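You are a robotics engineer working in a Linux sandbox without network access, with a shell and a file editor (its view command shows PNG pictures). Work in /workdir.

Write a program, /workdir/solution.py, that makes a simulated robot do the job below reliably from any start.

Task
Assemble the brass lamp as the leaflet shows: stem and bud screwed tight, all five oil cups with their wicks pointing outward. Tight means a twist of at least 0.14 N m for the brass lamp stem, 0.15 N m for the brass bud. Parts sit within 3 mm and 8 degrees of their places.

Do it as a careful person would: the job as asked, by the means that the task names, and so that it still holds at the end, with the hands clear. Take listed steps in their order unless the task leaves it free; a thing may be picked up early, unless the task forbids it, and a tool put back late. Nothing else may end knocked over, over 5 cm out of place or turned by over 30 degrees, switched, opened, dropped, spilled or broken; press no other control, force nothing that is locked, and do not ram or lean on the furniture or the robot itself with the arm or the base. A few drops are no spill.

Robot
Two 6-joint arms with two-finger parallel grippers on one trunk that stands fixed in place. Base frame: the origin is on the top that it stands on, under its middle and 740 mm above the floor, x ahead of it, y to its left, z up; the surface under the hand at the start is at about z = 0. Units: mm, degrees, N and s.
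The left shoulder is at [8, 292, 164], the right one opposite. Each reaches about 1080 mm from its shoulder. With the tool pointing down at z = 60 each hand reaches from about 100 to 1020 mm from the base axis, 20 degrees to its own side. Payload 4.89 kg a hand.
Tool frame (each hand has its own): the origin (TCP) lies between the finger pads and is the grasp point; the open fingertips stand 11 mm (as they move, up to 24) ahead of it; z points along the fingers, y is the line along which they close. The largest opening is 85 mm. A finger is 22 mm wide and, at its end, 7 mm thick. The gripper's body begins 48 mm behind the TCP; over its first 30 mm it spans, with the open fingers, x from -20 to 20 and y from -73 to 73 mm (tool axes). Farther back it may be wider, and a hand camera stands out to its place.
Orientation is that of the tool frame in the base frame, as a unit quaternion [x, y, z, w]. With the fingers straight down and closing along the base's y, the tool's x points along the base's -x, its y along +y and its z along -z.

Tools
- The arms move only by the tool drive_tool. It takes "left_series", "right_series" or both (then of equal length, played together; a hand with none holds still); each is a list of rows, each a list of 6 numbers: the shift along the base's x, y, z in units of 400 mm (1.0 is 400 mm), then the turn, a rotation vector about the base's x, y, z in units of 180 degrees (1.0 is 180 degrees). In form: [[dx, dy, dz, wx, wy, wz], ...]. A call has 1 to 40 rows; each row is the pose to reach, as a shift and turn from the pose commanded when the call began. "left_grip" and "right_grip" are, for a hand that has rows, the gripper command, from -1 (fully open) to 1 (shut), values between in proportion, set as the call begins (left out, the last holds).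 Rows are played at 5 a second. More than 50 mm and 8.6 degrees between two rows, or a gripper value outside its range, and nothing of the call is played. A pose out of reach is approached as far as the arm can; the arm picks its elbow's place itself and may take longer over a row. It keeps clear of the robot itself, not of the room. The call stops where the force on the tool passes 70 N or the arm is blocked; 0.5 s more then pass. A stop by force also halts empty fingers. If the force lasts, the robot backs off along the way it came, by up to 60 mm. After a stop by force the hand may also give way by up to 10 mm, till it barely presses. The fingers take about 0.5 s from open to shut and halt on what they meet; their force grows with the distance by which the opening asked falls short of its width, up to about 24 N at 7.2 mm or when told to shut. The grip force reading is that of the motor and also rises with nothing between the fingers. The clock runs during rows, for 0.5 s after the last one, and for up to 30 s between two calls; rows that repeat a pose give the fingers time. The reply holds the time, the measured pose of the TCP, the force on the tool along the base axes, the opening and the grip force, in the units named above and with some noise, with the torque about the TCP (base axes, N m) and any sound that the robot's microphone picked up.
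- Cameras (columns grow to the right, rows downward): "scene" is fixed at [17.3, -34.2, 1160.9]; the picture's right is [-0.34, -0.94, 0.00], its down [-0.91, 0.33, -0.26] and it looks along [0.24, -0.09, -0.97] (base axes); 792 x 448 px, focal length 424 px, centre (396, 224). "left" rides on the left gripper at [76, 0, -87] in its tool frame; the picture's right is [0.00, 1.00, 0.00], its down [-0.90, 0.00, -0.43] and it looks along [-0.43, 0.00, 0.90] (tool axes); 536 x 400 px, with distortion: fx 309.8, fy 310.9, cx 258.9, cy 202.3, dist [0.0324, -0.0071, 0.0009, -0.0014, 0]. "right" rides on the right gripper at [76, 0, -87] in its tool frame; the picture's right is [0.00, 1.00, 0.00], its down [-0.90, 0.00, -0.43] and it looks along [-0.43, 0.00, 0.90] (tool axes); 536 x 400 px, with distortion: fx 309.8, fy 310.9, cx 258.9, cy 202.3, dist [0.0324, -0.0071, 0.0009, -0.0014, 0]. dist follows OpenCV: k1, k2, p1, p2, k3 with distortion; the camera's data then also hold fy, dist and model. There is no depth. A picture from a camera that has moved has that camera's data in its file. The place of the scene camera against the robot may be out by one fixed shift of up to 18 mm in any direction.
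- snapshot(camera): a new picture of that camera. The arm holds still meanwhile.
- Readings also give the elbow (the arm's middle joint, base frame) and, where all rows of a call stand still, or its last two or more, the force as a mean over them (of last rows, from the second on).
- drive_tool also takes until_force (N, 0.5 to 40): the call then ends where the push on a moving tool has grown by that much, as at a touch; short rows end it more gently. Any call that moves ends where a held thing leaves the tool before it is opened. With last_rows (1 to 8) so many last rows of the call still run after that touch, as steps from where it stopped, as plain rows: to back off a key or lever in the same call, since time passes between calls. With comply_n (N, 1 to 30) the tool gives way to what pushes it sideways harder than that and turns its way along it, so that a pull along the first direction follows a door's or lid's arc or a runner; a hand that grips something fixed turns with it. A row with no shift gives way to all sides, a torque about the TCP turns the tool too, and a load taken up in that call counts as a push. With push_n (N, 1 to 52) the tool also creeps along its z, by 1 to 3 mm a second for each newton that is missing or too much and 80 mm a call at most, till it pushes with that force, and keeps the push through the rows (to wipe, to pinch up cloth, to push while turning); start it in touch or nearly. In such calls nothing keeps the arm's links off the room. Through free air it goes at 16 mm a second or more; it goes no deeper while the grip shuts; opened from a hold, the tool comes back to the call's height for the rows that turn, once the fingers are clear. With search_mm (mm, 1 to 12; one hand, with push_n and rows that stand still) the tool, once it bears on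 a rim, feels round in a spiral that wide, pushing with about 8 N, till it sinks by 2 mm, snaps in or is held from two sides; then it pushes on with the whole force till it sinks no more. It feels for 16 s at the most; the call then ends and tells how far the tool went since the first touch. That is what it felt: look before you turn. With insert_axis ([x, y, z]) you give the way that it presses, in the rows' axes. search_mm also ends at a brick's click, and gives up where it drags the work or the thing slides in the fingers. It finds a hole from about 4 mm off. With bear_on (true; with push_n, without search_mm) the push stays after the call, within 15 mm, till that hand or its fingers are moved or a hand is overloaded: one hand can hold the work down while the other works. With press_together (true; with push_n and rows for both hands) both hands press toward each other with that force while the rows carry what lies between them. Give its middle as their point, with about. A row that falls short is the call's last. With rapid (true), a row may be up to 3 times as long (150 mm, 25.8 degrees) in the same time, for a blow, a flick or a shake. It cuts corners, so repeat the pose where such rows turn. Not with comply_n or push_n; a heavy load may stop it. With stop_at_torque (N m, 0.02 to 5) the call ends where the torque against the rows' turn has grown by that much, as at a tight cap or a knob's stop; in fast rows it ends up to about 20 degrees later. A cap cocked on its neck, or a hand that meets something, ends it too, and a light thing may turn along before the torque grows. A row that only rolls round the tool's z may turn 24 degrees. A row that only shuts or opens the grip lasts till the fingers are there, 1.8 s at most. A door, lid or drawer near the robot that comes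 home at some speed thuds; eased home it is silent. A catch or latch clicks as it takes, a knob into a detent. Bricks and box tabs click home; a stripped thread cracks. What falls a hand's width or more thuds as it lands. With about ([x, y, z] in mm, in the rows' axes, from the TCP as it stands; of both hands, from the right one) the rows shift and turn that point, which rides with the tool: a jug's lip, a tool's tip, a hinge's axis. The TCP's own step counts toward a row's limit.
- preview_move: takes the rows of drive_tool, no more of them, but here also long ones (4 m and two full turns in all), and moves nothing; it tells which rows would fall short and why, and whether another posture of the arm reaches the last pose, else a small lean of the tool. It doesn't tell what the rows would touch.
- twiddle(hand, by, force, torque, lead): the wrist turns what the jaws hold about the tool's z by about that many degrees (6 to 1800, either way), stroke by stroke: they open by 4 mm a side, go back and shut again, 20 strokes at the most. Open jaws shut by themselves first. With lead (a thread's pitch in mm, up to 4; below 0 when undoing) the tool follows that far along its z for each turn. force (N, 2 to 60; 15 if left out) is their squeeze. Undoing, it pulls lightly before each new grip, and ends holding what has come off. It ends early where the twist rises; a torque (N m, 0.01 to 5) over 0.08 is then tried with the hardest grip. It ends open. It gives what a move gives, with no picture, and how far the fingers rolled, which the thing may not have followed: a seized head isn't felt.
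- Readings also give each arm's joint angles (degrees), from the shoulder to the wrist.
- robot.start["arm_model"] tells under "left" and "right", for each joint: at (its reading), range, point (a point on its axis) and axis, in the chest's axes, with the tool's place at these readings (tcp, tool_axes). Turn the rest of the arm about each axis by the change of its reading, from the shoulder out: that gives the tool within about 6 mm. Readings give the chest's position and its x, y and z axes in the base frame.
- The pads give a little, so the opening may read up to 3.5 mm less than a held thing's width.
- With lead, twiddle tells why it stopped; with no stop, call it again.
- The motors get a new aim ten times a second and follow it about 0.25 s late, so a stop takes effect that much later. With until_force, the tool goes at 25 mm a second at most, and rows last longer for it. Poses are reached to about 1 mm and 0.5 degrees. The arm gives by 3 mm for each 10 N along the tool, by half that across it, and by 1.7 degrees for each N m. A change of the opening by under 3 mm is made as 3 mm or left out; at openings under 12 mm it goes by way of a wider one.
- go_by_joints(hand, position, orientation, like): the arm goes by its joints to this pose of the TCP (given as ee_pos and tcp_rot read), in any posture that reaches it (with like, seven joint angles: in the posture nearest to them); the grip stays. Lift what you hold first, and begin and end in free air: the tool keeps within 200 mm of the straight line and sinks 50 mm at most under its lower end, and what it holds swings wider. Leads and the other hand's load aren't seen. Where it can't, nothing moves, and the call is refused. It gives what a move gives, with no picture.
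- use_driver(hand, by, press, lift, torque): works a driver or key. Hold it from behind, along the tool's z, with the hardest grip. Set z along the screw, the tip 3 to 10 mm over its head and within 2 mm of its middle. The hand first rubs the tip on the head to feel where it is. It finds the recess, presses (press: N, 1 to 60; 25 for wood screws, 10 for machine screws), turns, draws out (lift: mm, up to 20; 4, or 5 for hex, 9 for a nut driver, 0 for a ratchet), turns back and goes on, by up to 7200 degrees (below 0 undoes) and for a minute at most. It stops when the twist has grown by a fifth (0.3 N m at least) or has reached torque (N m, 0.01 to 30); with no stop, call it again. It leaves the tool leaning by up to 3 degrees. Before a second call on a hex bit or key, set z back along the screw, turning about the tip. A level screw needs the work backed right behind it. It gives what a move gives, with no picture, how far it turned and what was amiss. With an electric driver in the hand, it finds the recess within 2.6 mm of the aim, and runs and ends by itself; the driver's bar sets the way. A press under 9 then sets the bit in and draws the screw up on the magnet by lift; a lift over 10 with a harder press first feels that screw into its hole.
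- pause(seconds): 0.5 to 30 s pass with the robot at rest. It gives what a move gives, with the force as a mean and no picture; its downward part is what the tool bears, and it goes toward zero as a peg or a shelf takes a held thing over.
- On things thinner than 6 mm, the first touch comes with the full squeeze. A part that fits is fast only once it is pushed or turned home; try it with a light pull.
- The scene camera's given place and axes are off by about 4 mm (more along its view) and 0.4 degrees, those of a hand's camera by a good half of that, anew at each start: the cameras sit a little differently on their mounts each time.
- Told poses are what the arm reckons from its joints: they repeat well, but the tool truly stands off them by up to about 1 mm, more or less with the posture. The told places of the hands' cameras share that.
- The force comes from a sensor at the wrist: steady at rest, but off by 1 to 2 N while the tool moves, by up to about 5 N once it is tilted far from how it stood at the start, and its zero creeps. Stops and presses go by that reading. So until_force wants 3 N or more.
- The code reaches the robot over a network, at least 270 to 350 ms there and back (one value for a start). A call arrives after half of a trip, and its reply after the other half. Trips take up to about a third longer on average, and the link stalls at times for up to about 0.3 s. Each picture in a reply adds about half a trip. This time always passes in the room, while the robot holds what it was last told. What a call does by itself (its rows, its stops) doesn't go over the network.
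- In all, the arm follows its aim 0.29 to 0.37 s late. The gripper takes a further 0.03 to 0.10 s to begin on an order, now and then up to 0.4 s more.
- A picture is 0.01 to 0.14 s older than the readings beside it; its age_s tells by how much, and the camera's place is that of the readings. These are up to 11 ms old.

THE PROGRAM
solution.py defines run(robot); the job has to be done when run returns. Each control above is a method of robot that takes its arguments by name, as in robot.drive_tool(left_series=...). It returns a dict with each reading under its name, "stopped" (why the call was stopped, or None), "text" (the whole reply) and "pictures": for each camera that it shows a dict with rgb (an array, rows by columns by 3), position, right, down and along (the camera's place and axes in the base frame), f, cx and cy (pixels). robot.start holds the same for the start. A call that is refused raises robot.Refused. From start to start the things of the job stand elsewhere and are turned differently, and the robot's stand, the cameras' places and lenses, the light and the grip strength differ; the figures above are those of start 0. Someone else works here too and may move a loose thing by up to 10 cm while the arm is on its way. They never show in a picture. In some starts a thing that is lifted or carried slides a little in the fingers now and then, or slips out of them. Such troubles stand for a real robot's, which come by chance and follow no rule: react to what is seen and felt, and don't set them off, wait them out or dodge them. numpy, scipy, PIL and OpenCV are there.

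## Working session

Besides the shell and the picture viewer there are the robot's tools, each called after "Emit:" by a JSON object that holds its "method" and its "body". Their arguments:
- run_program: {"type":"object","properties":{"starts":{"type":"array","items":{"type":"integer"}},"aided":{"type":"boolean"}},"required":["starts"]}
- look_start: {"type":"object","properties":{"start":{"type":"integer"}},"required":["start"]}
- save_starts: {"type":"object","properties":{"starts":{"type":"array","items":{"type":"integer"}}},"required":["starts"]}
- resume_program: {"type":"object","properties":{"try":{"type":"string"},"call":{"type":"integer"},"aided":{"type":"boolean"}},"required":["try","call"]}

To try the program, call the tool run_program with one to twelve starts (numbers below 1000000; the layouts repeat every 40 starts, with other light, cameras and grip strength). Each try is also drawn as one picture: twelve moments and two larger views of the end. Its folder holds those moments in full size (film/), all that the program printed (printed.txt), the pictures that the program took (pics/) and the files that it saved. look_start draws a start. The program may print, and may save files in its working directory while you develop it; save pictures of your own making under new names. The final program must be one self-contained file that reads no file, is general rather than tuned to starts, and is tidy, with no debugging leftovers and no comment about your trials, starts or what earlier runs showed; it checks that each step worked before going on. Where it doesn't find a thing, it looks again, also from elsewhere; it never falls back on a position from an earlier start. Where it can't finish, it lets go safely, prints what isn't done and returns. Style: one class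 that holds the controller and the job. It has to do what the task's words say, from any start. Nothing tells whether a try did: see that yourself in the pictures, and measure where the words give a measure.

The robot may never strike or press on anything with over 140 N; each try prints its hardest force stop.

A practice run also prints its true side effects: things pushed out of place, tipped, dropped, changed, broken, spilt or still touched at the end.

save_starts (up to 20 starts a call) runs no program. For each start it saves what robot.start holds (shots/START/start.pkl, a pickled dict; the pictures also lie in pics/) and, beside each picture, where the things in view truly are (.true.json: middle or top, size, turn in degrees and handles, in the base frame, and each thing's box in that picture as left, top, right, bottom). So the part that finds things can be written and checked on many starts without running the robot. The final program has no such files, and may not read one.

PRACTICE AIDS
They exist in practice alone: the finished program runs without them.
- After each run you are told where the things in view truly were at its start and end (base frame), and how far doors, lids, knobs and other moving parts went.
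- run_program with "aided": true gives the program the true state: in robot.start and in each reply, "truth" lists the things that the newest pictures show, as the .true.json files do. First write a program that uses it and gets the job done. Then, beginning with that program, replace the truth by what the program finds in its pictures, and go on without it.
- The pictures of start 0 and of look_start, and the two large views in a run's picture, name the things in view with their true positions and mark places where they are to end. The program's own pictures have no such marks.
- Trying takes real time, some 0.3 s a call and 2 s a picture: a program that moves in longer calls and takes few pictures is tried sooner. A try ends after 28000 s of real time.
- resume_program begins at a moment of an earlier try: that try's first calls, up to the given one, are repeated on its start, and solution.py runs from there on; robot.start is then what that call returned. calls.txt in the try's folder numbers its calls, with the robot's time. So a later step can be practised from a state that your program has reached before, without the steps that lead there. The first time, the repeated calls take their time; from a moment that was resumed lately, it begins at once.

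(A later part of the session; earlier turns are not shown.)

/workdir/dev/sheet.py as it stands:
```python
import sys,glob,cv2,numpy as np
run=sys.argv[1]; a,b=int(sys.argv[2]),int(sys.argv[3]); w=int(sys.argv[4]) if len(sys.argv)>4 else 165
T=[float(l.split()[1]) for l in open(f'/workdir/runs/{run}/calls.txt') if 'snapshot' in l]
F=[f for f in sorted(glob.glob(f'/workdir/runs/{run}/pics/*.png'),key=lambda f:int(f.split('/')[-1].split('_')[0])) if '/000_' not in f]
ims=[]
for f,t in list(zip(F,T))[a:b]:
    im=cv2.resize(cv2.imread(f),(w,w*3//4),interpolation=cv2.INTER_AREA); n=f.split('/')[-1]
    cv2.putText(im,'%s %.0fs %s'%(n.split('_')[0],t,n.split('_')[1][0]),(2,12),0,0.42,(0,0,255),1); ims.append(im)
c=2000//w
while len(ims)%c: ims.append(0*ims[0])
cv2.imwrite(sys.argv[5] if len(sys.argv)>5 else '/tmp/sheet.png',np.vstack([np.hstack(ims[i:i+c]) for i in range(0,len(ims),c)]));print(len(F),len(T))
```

View /tmp/u1.png

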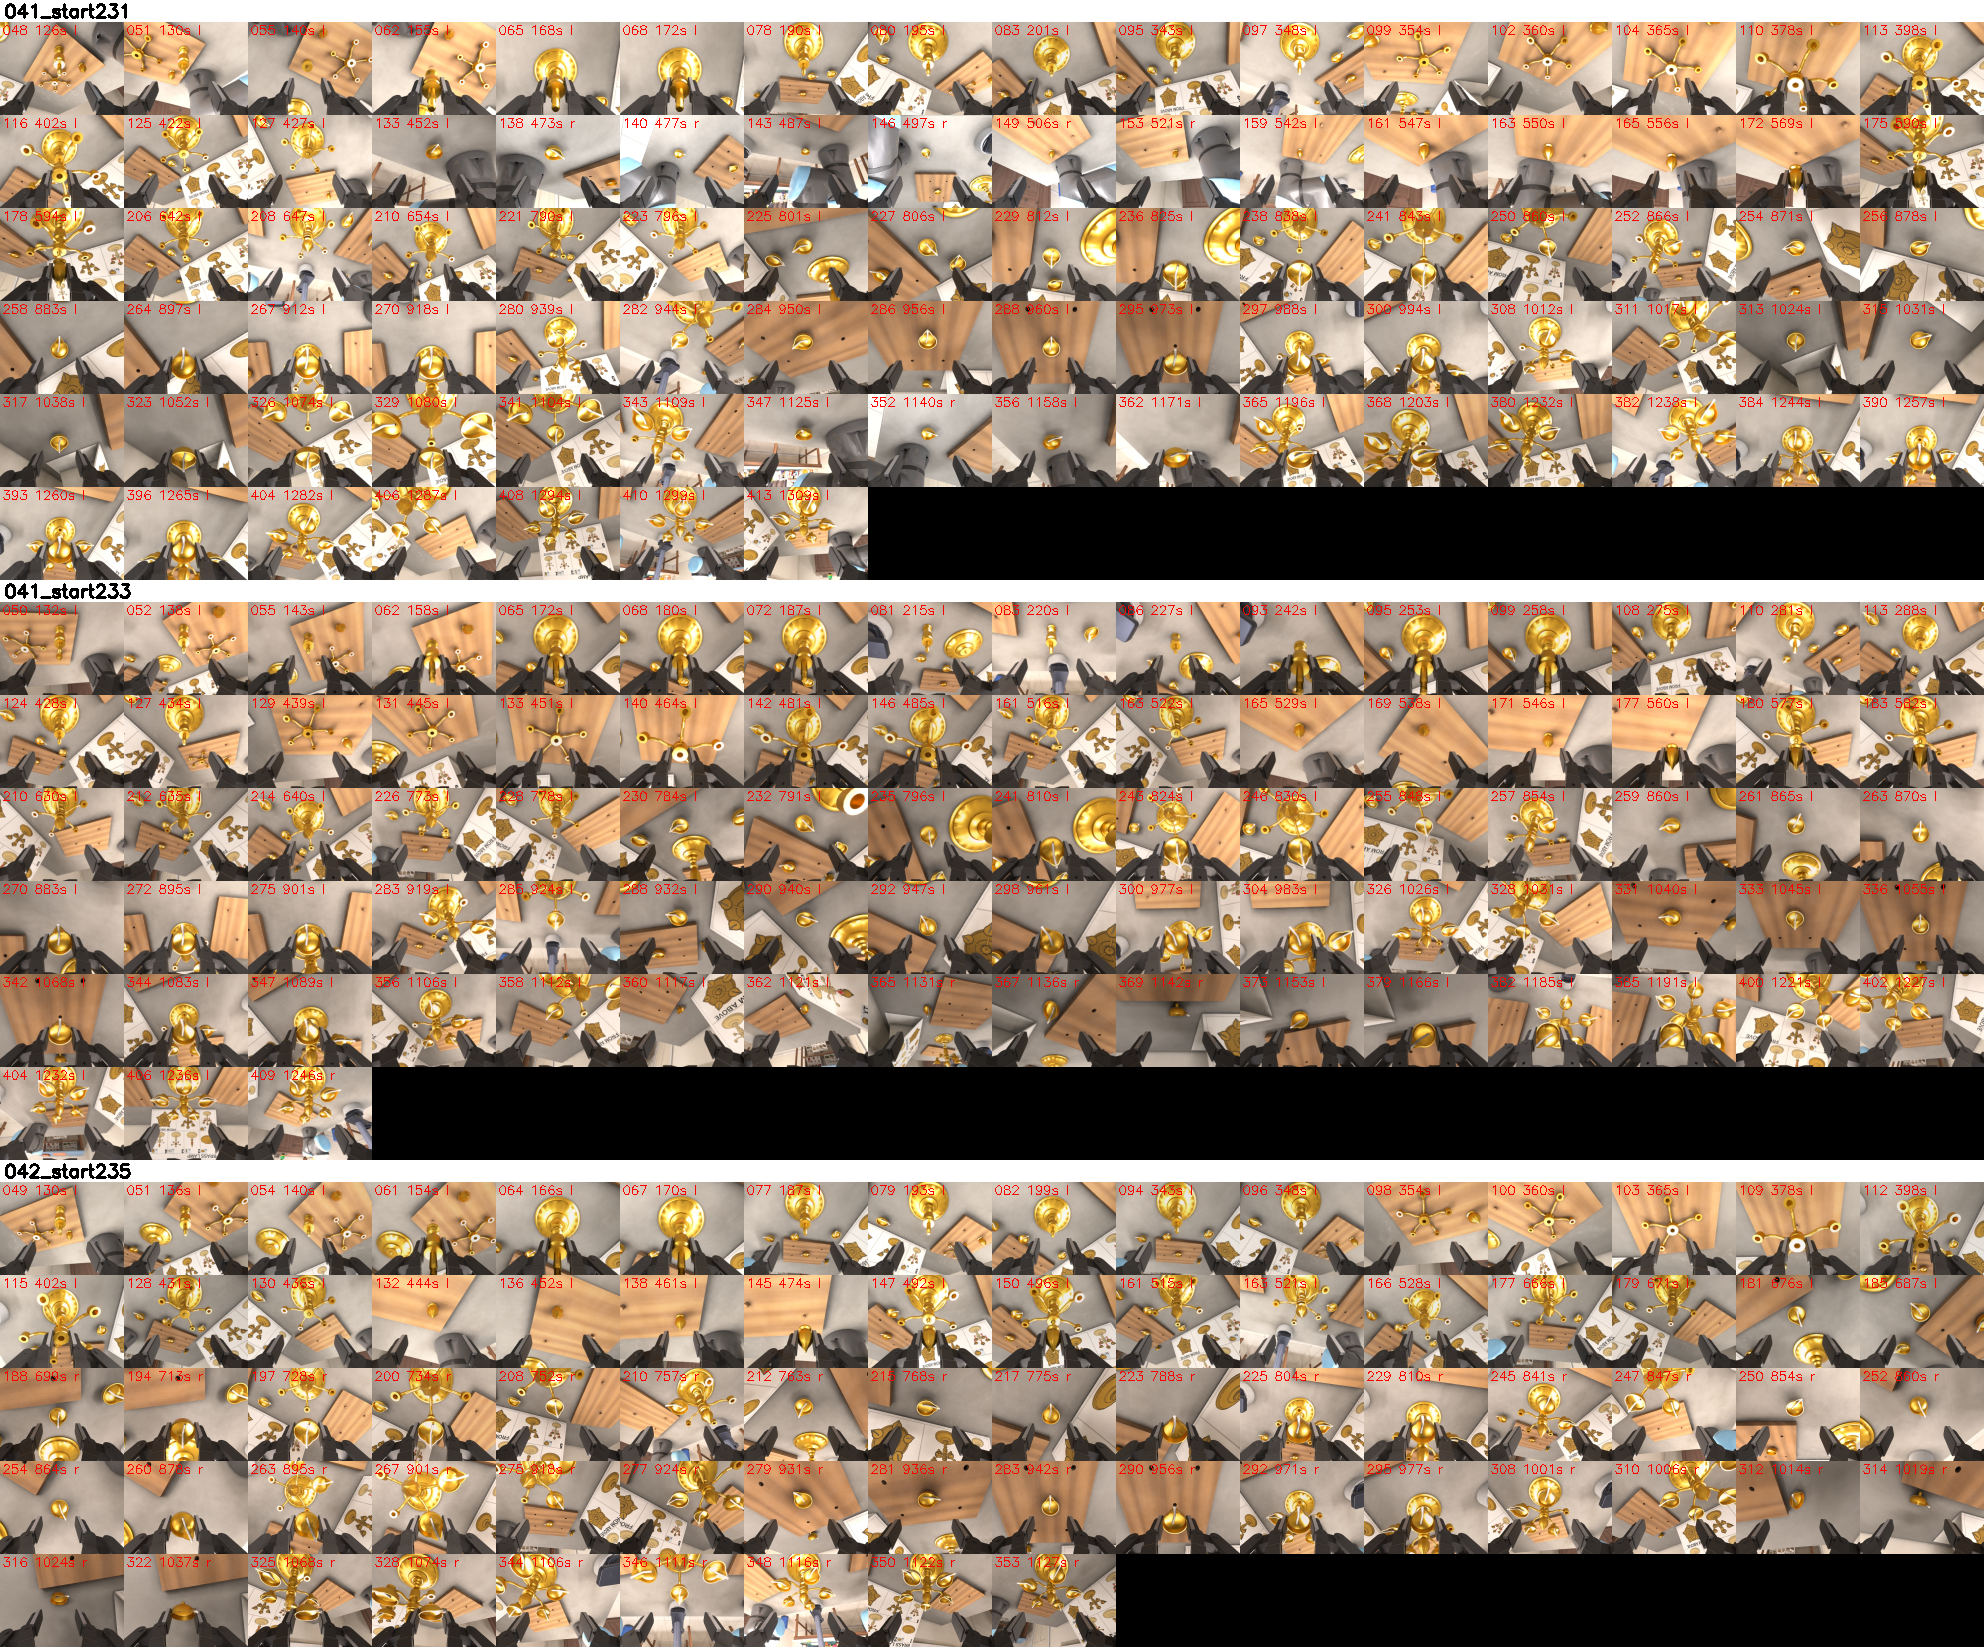

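View /tmp/u2.png

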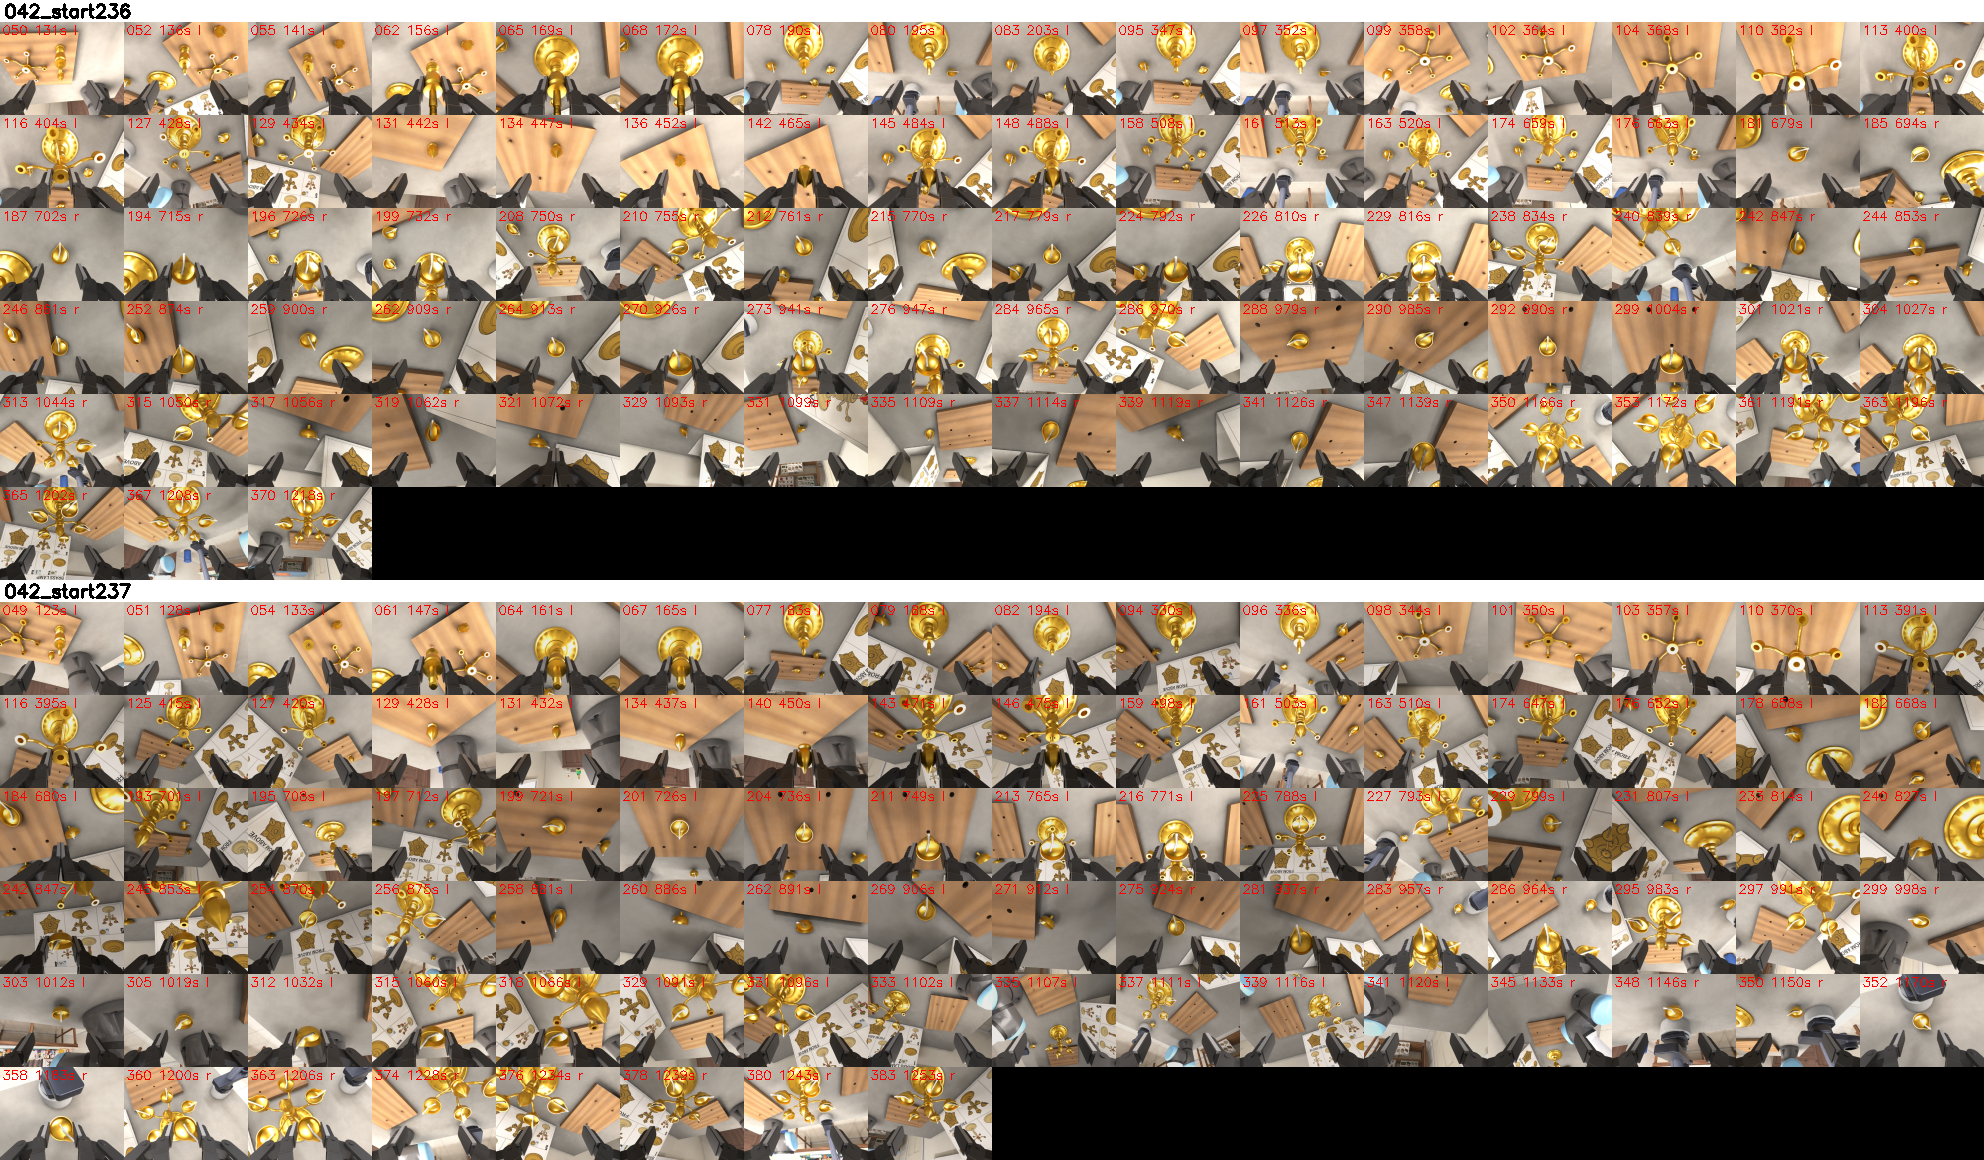

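View /tmp/u3.png

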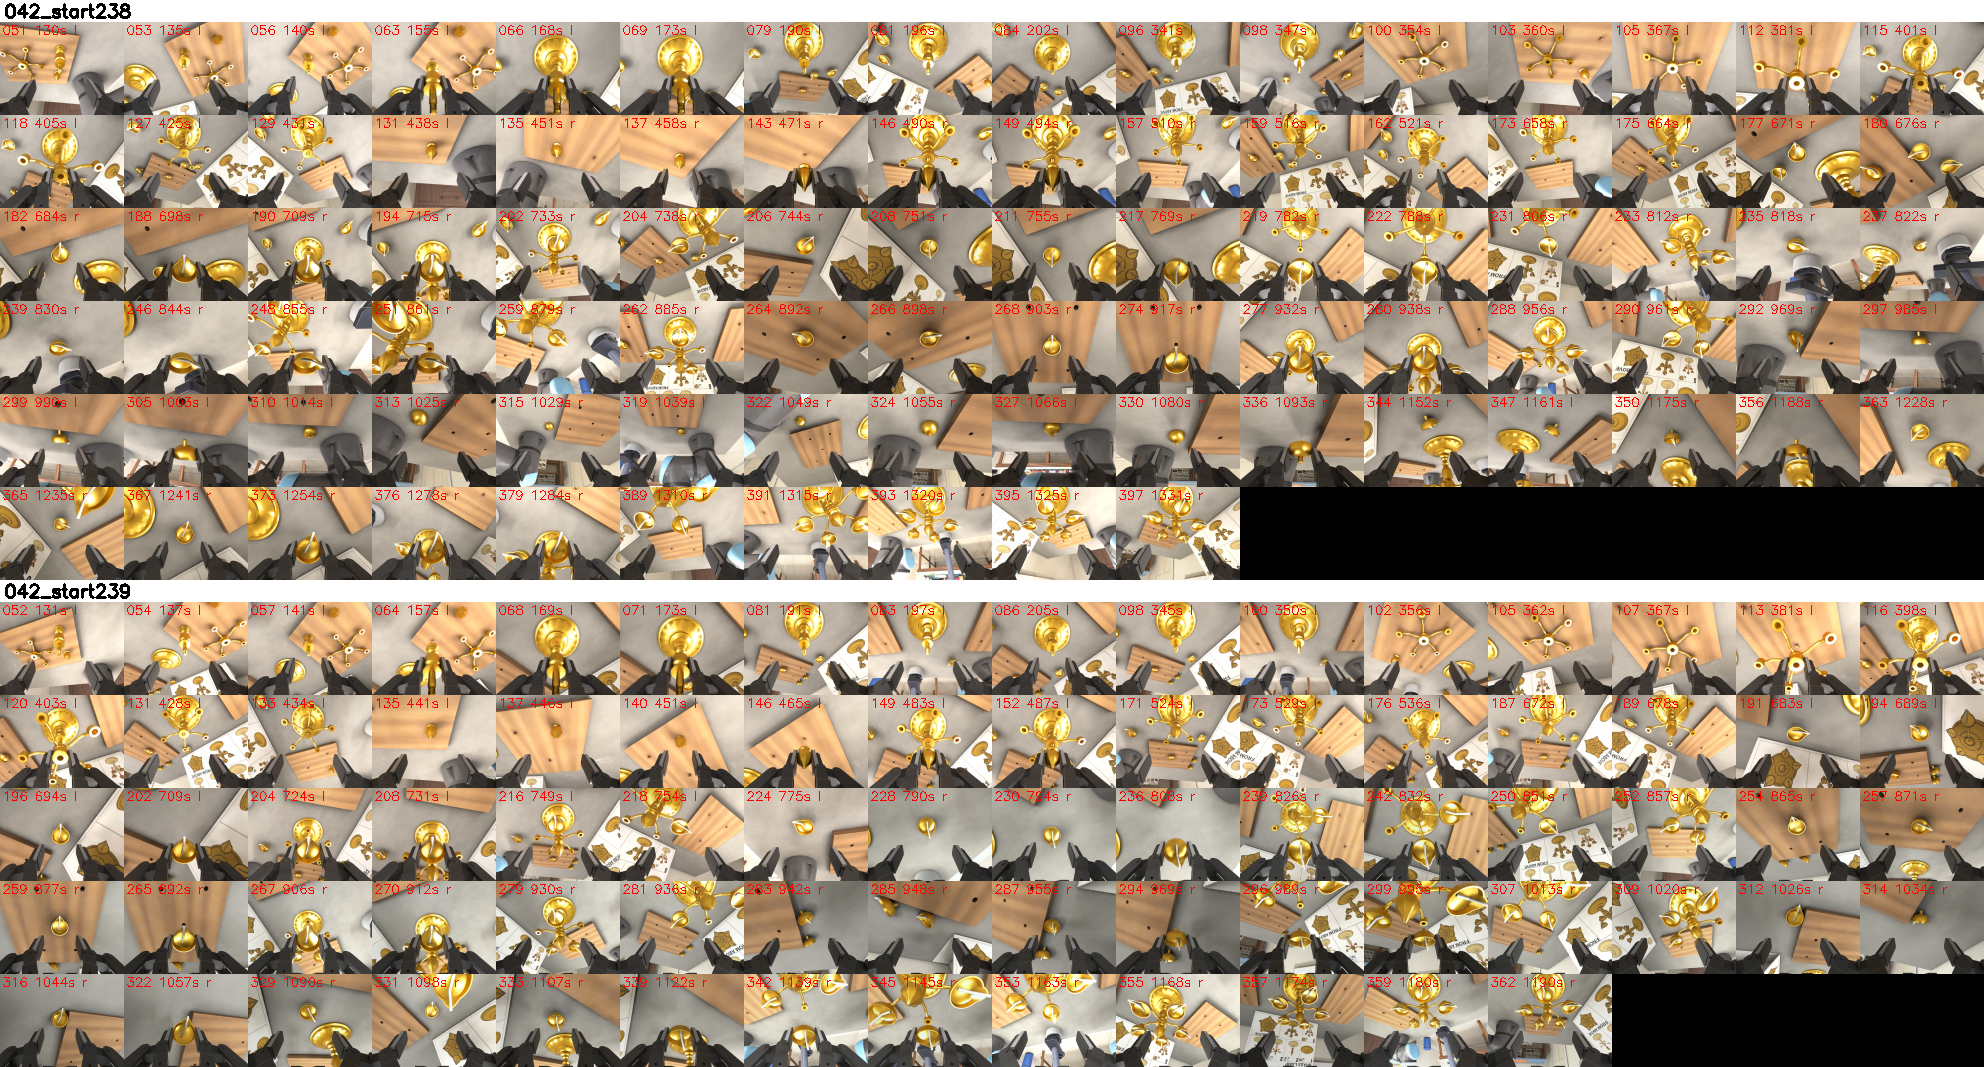

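```bash
cd /workdir && for r in 041_start227 041_start228 041_start229 041_start230; do python3 dev/sheet.py $r 14 220 124 /tmp/t_$r.png; done; python3 - <<'E'
import cv2,numpy as np
def st(rs,out):
    ims=[]
    for r in rs:
        im=cv2.imread(f'/tmp/t_{r}.png'); bar=np.full((22,im.shape[1],3),255,np.uint8); cv2.putText(bar,r,(4,17),0,0.6,(0,0,0),2); ims+= [bar,im]
    cv2.imwrite(out,np.vstack(ims)); print(np.vstack(ims).shape)
st(['041_start227','041_start228'],'/tmp/u1.png')
st(['041_start229','041_start230'],'/tmp/u2.png')
E
md5sum solution.py runs/042_start240/solution.py runs/041_start227/solution.py; python3 -m py_compile solution.py && echo compiles; grep -nE "open\(|pickle|truth|imread|np\.load|imwrite" solution.py; awk 'length>120' solution.py | wc -l
```

```text
87 87
105 105
123 123
87 87
(1067, 1984, 3)
(1160, 1984, 3)
c8b85a2f1ccbf18e25a3d3371523b424  solution.py
c8b85a2f1ccbf18e25a3d3371523b424  runs/042_start240/solution.py
c8b85a2f1ccbf18e25a3d3371523b424  runs/041_start227/solution.py
compiles
0
```

View /tmp/u1.png

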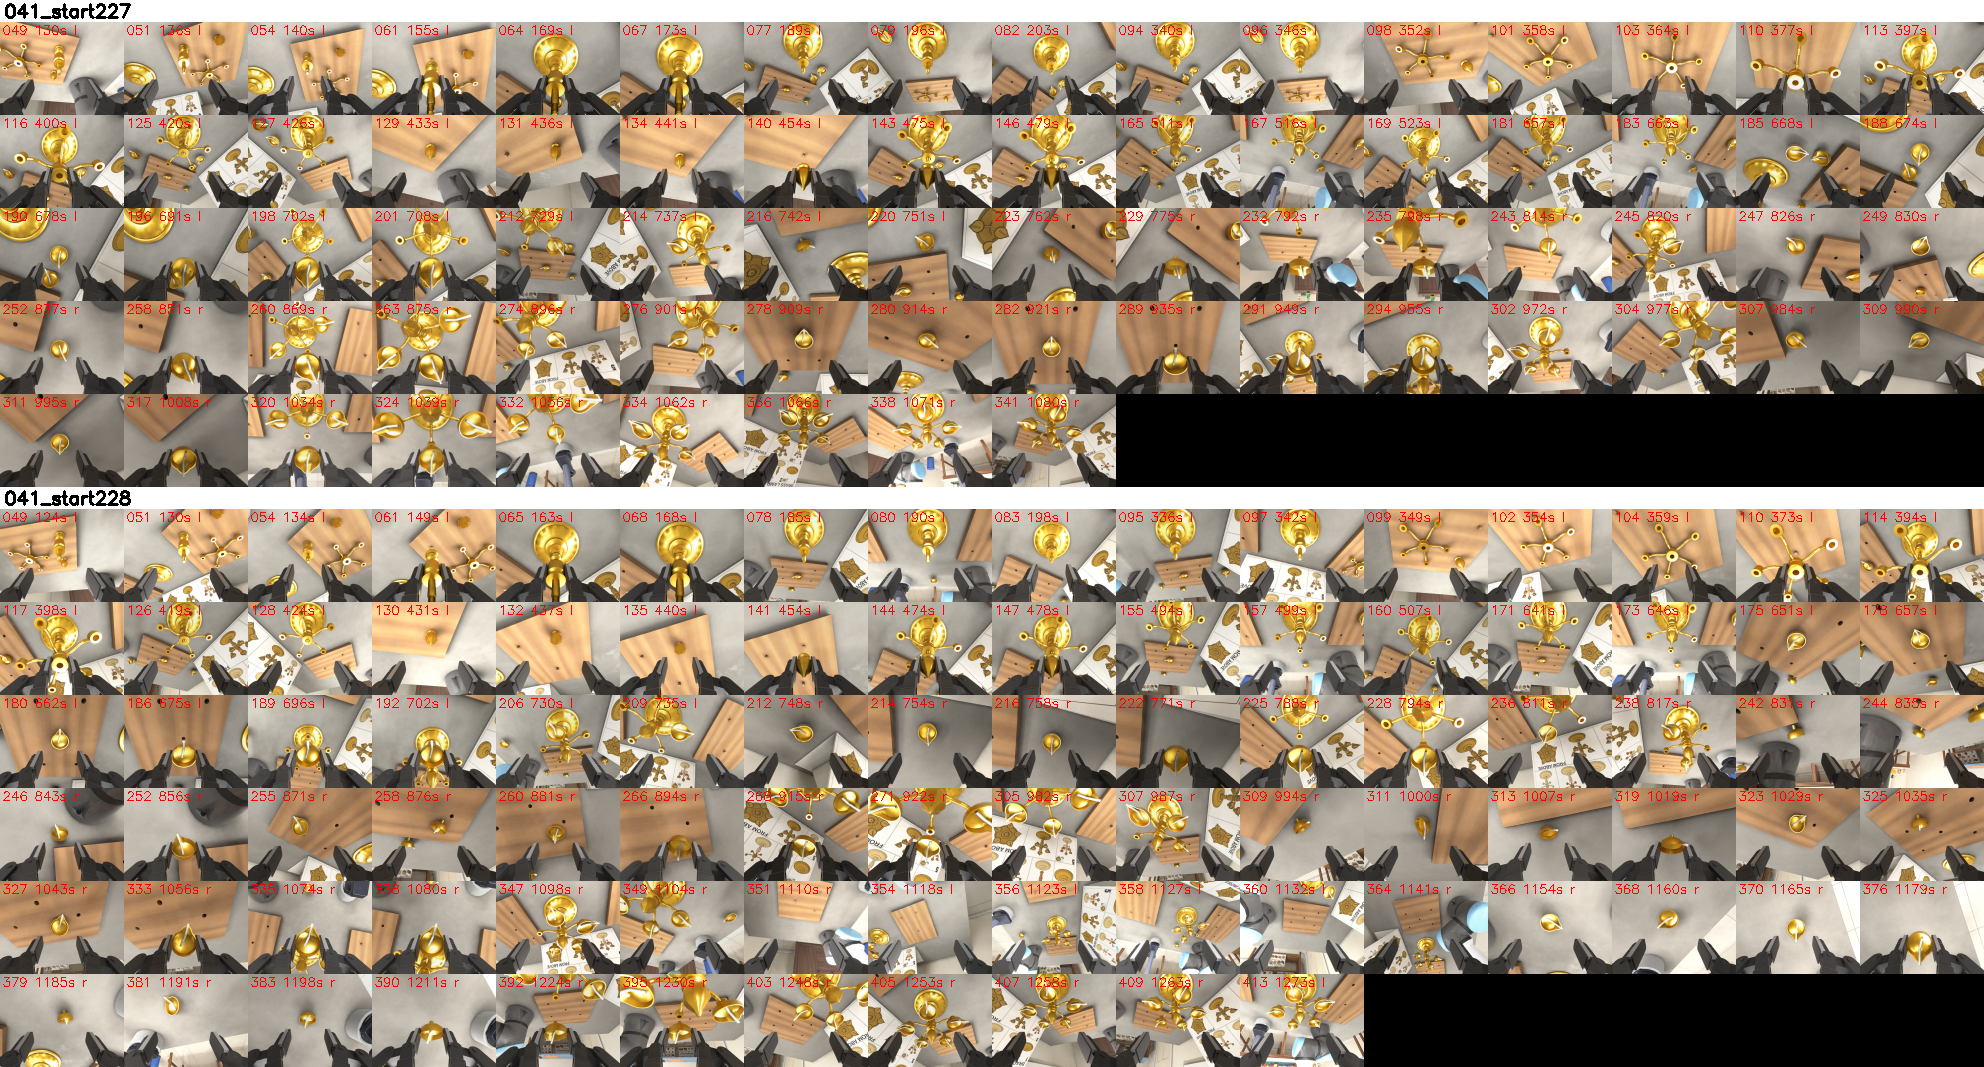

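View /tmp/u2.png

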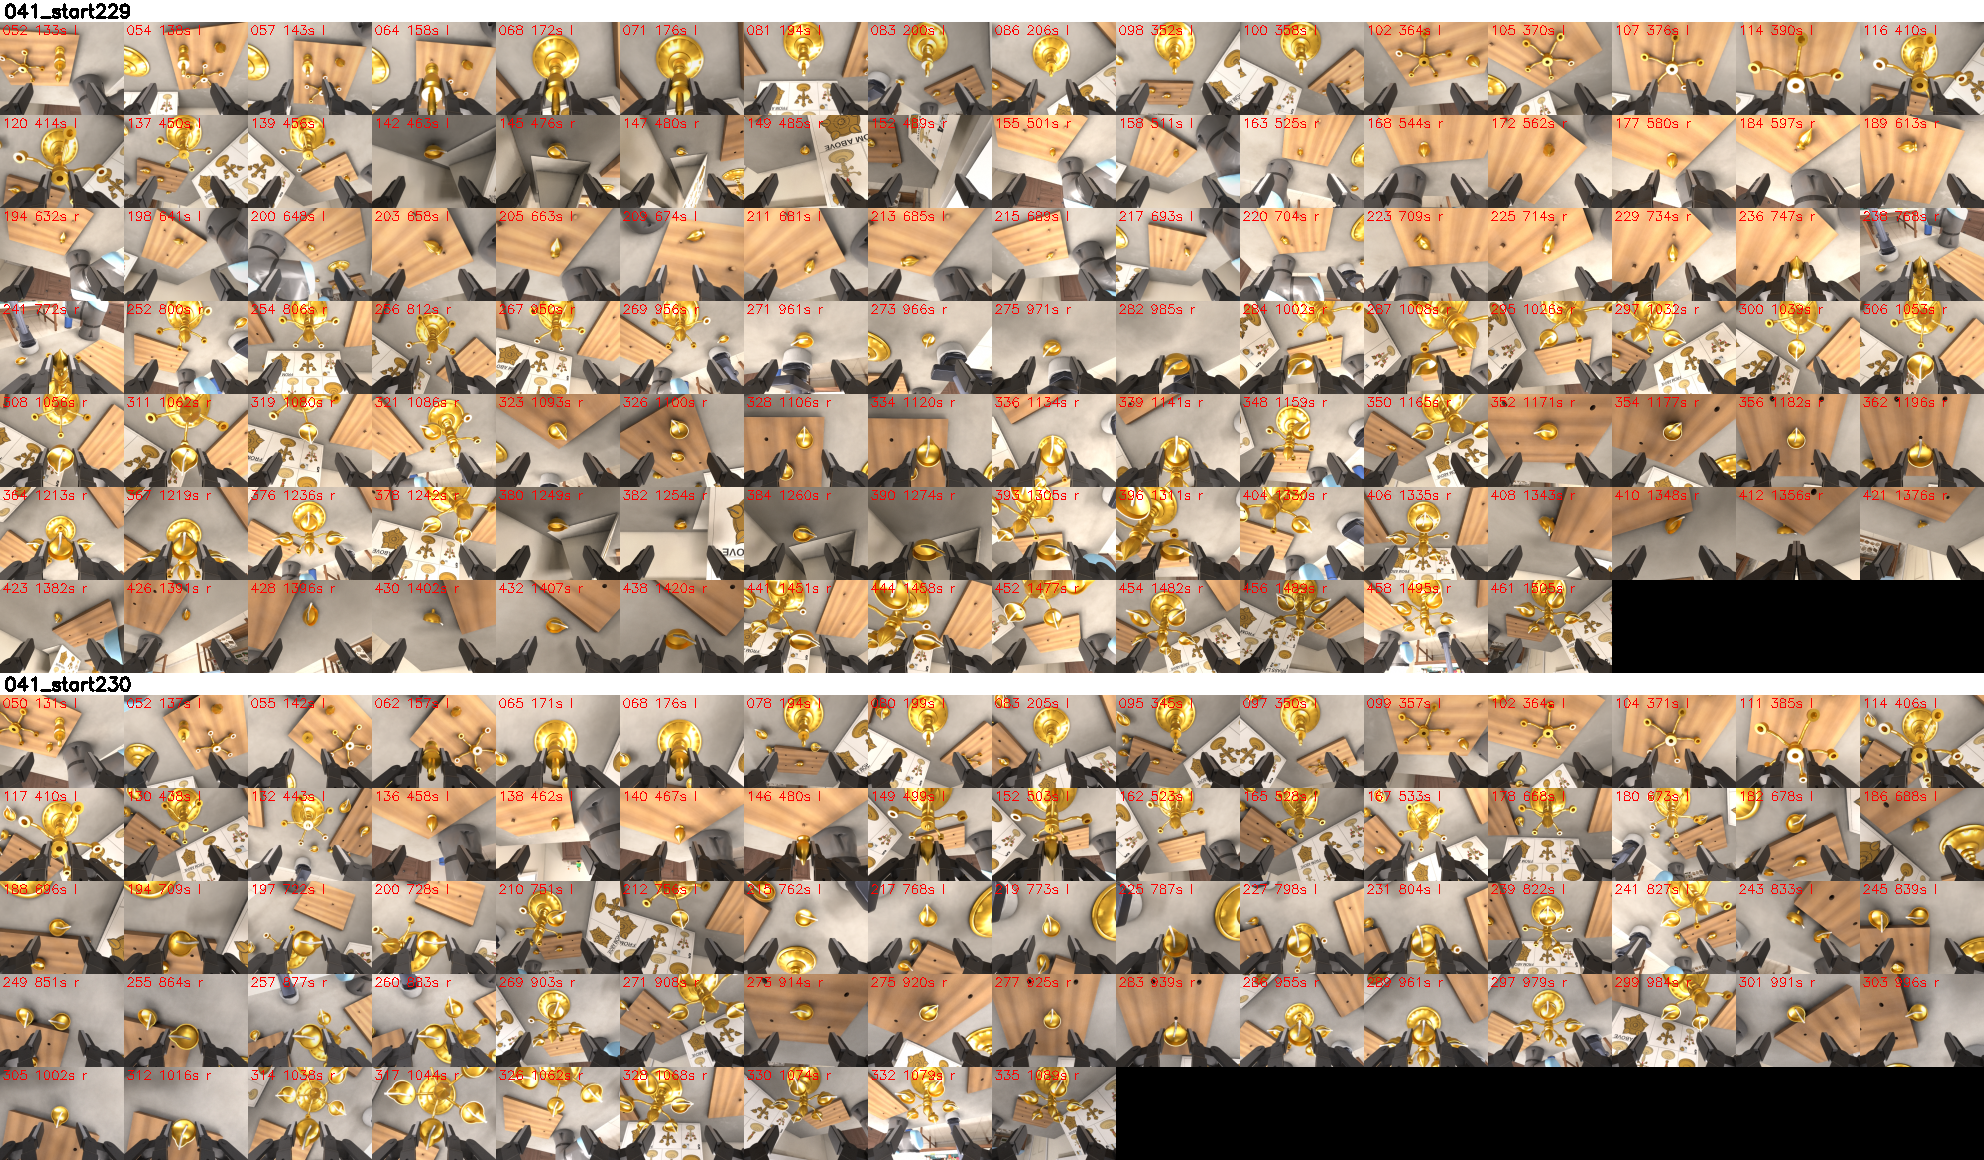

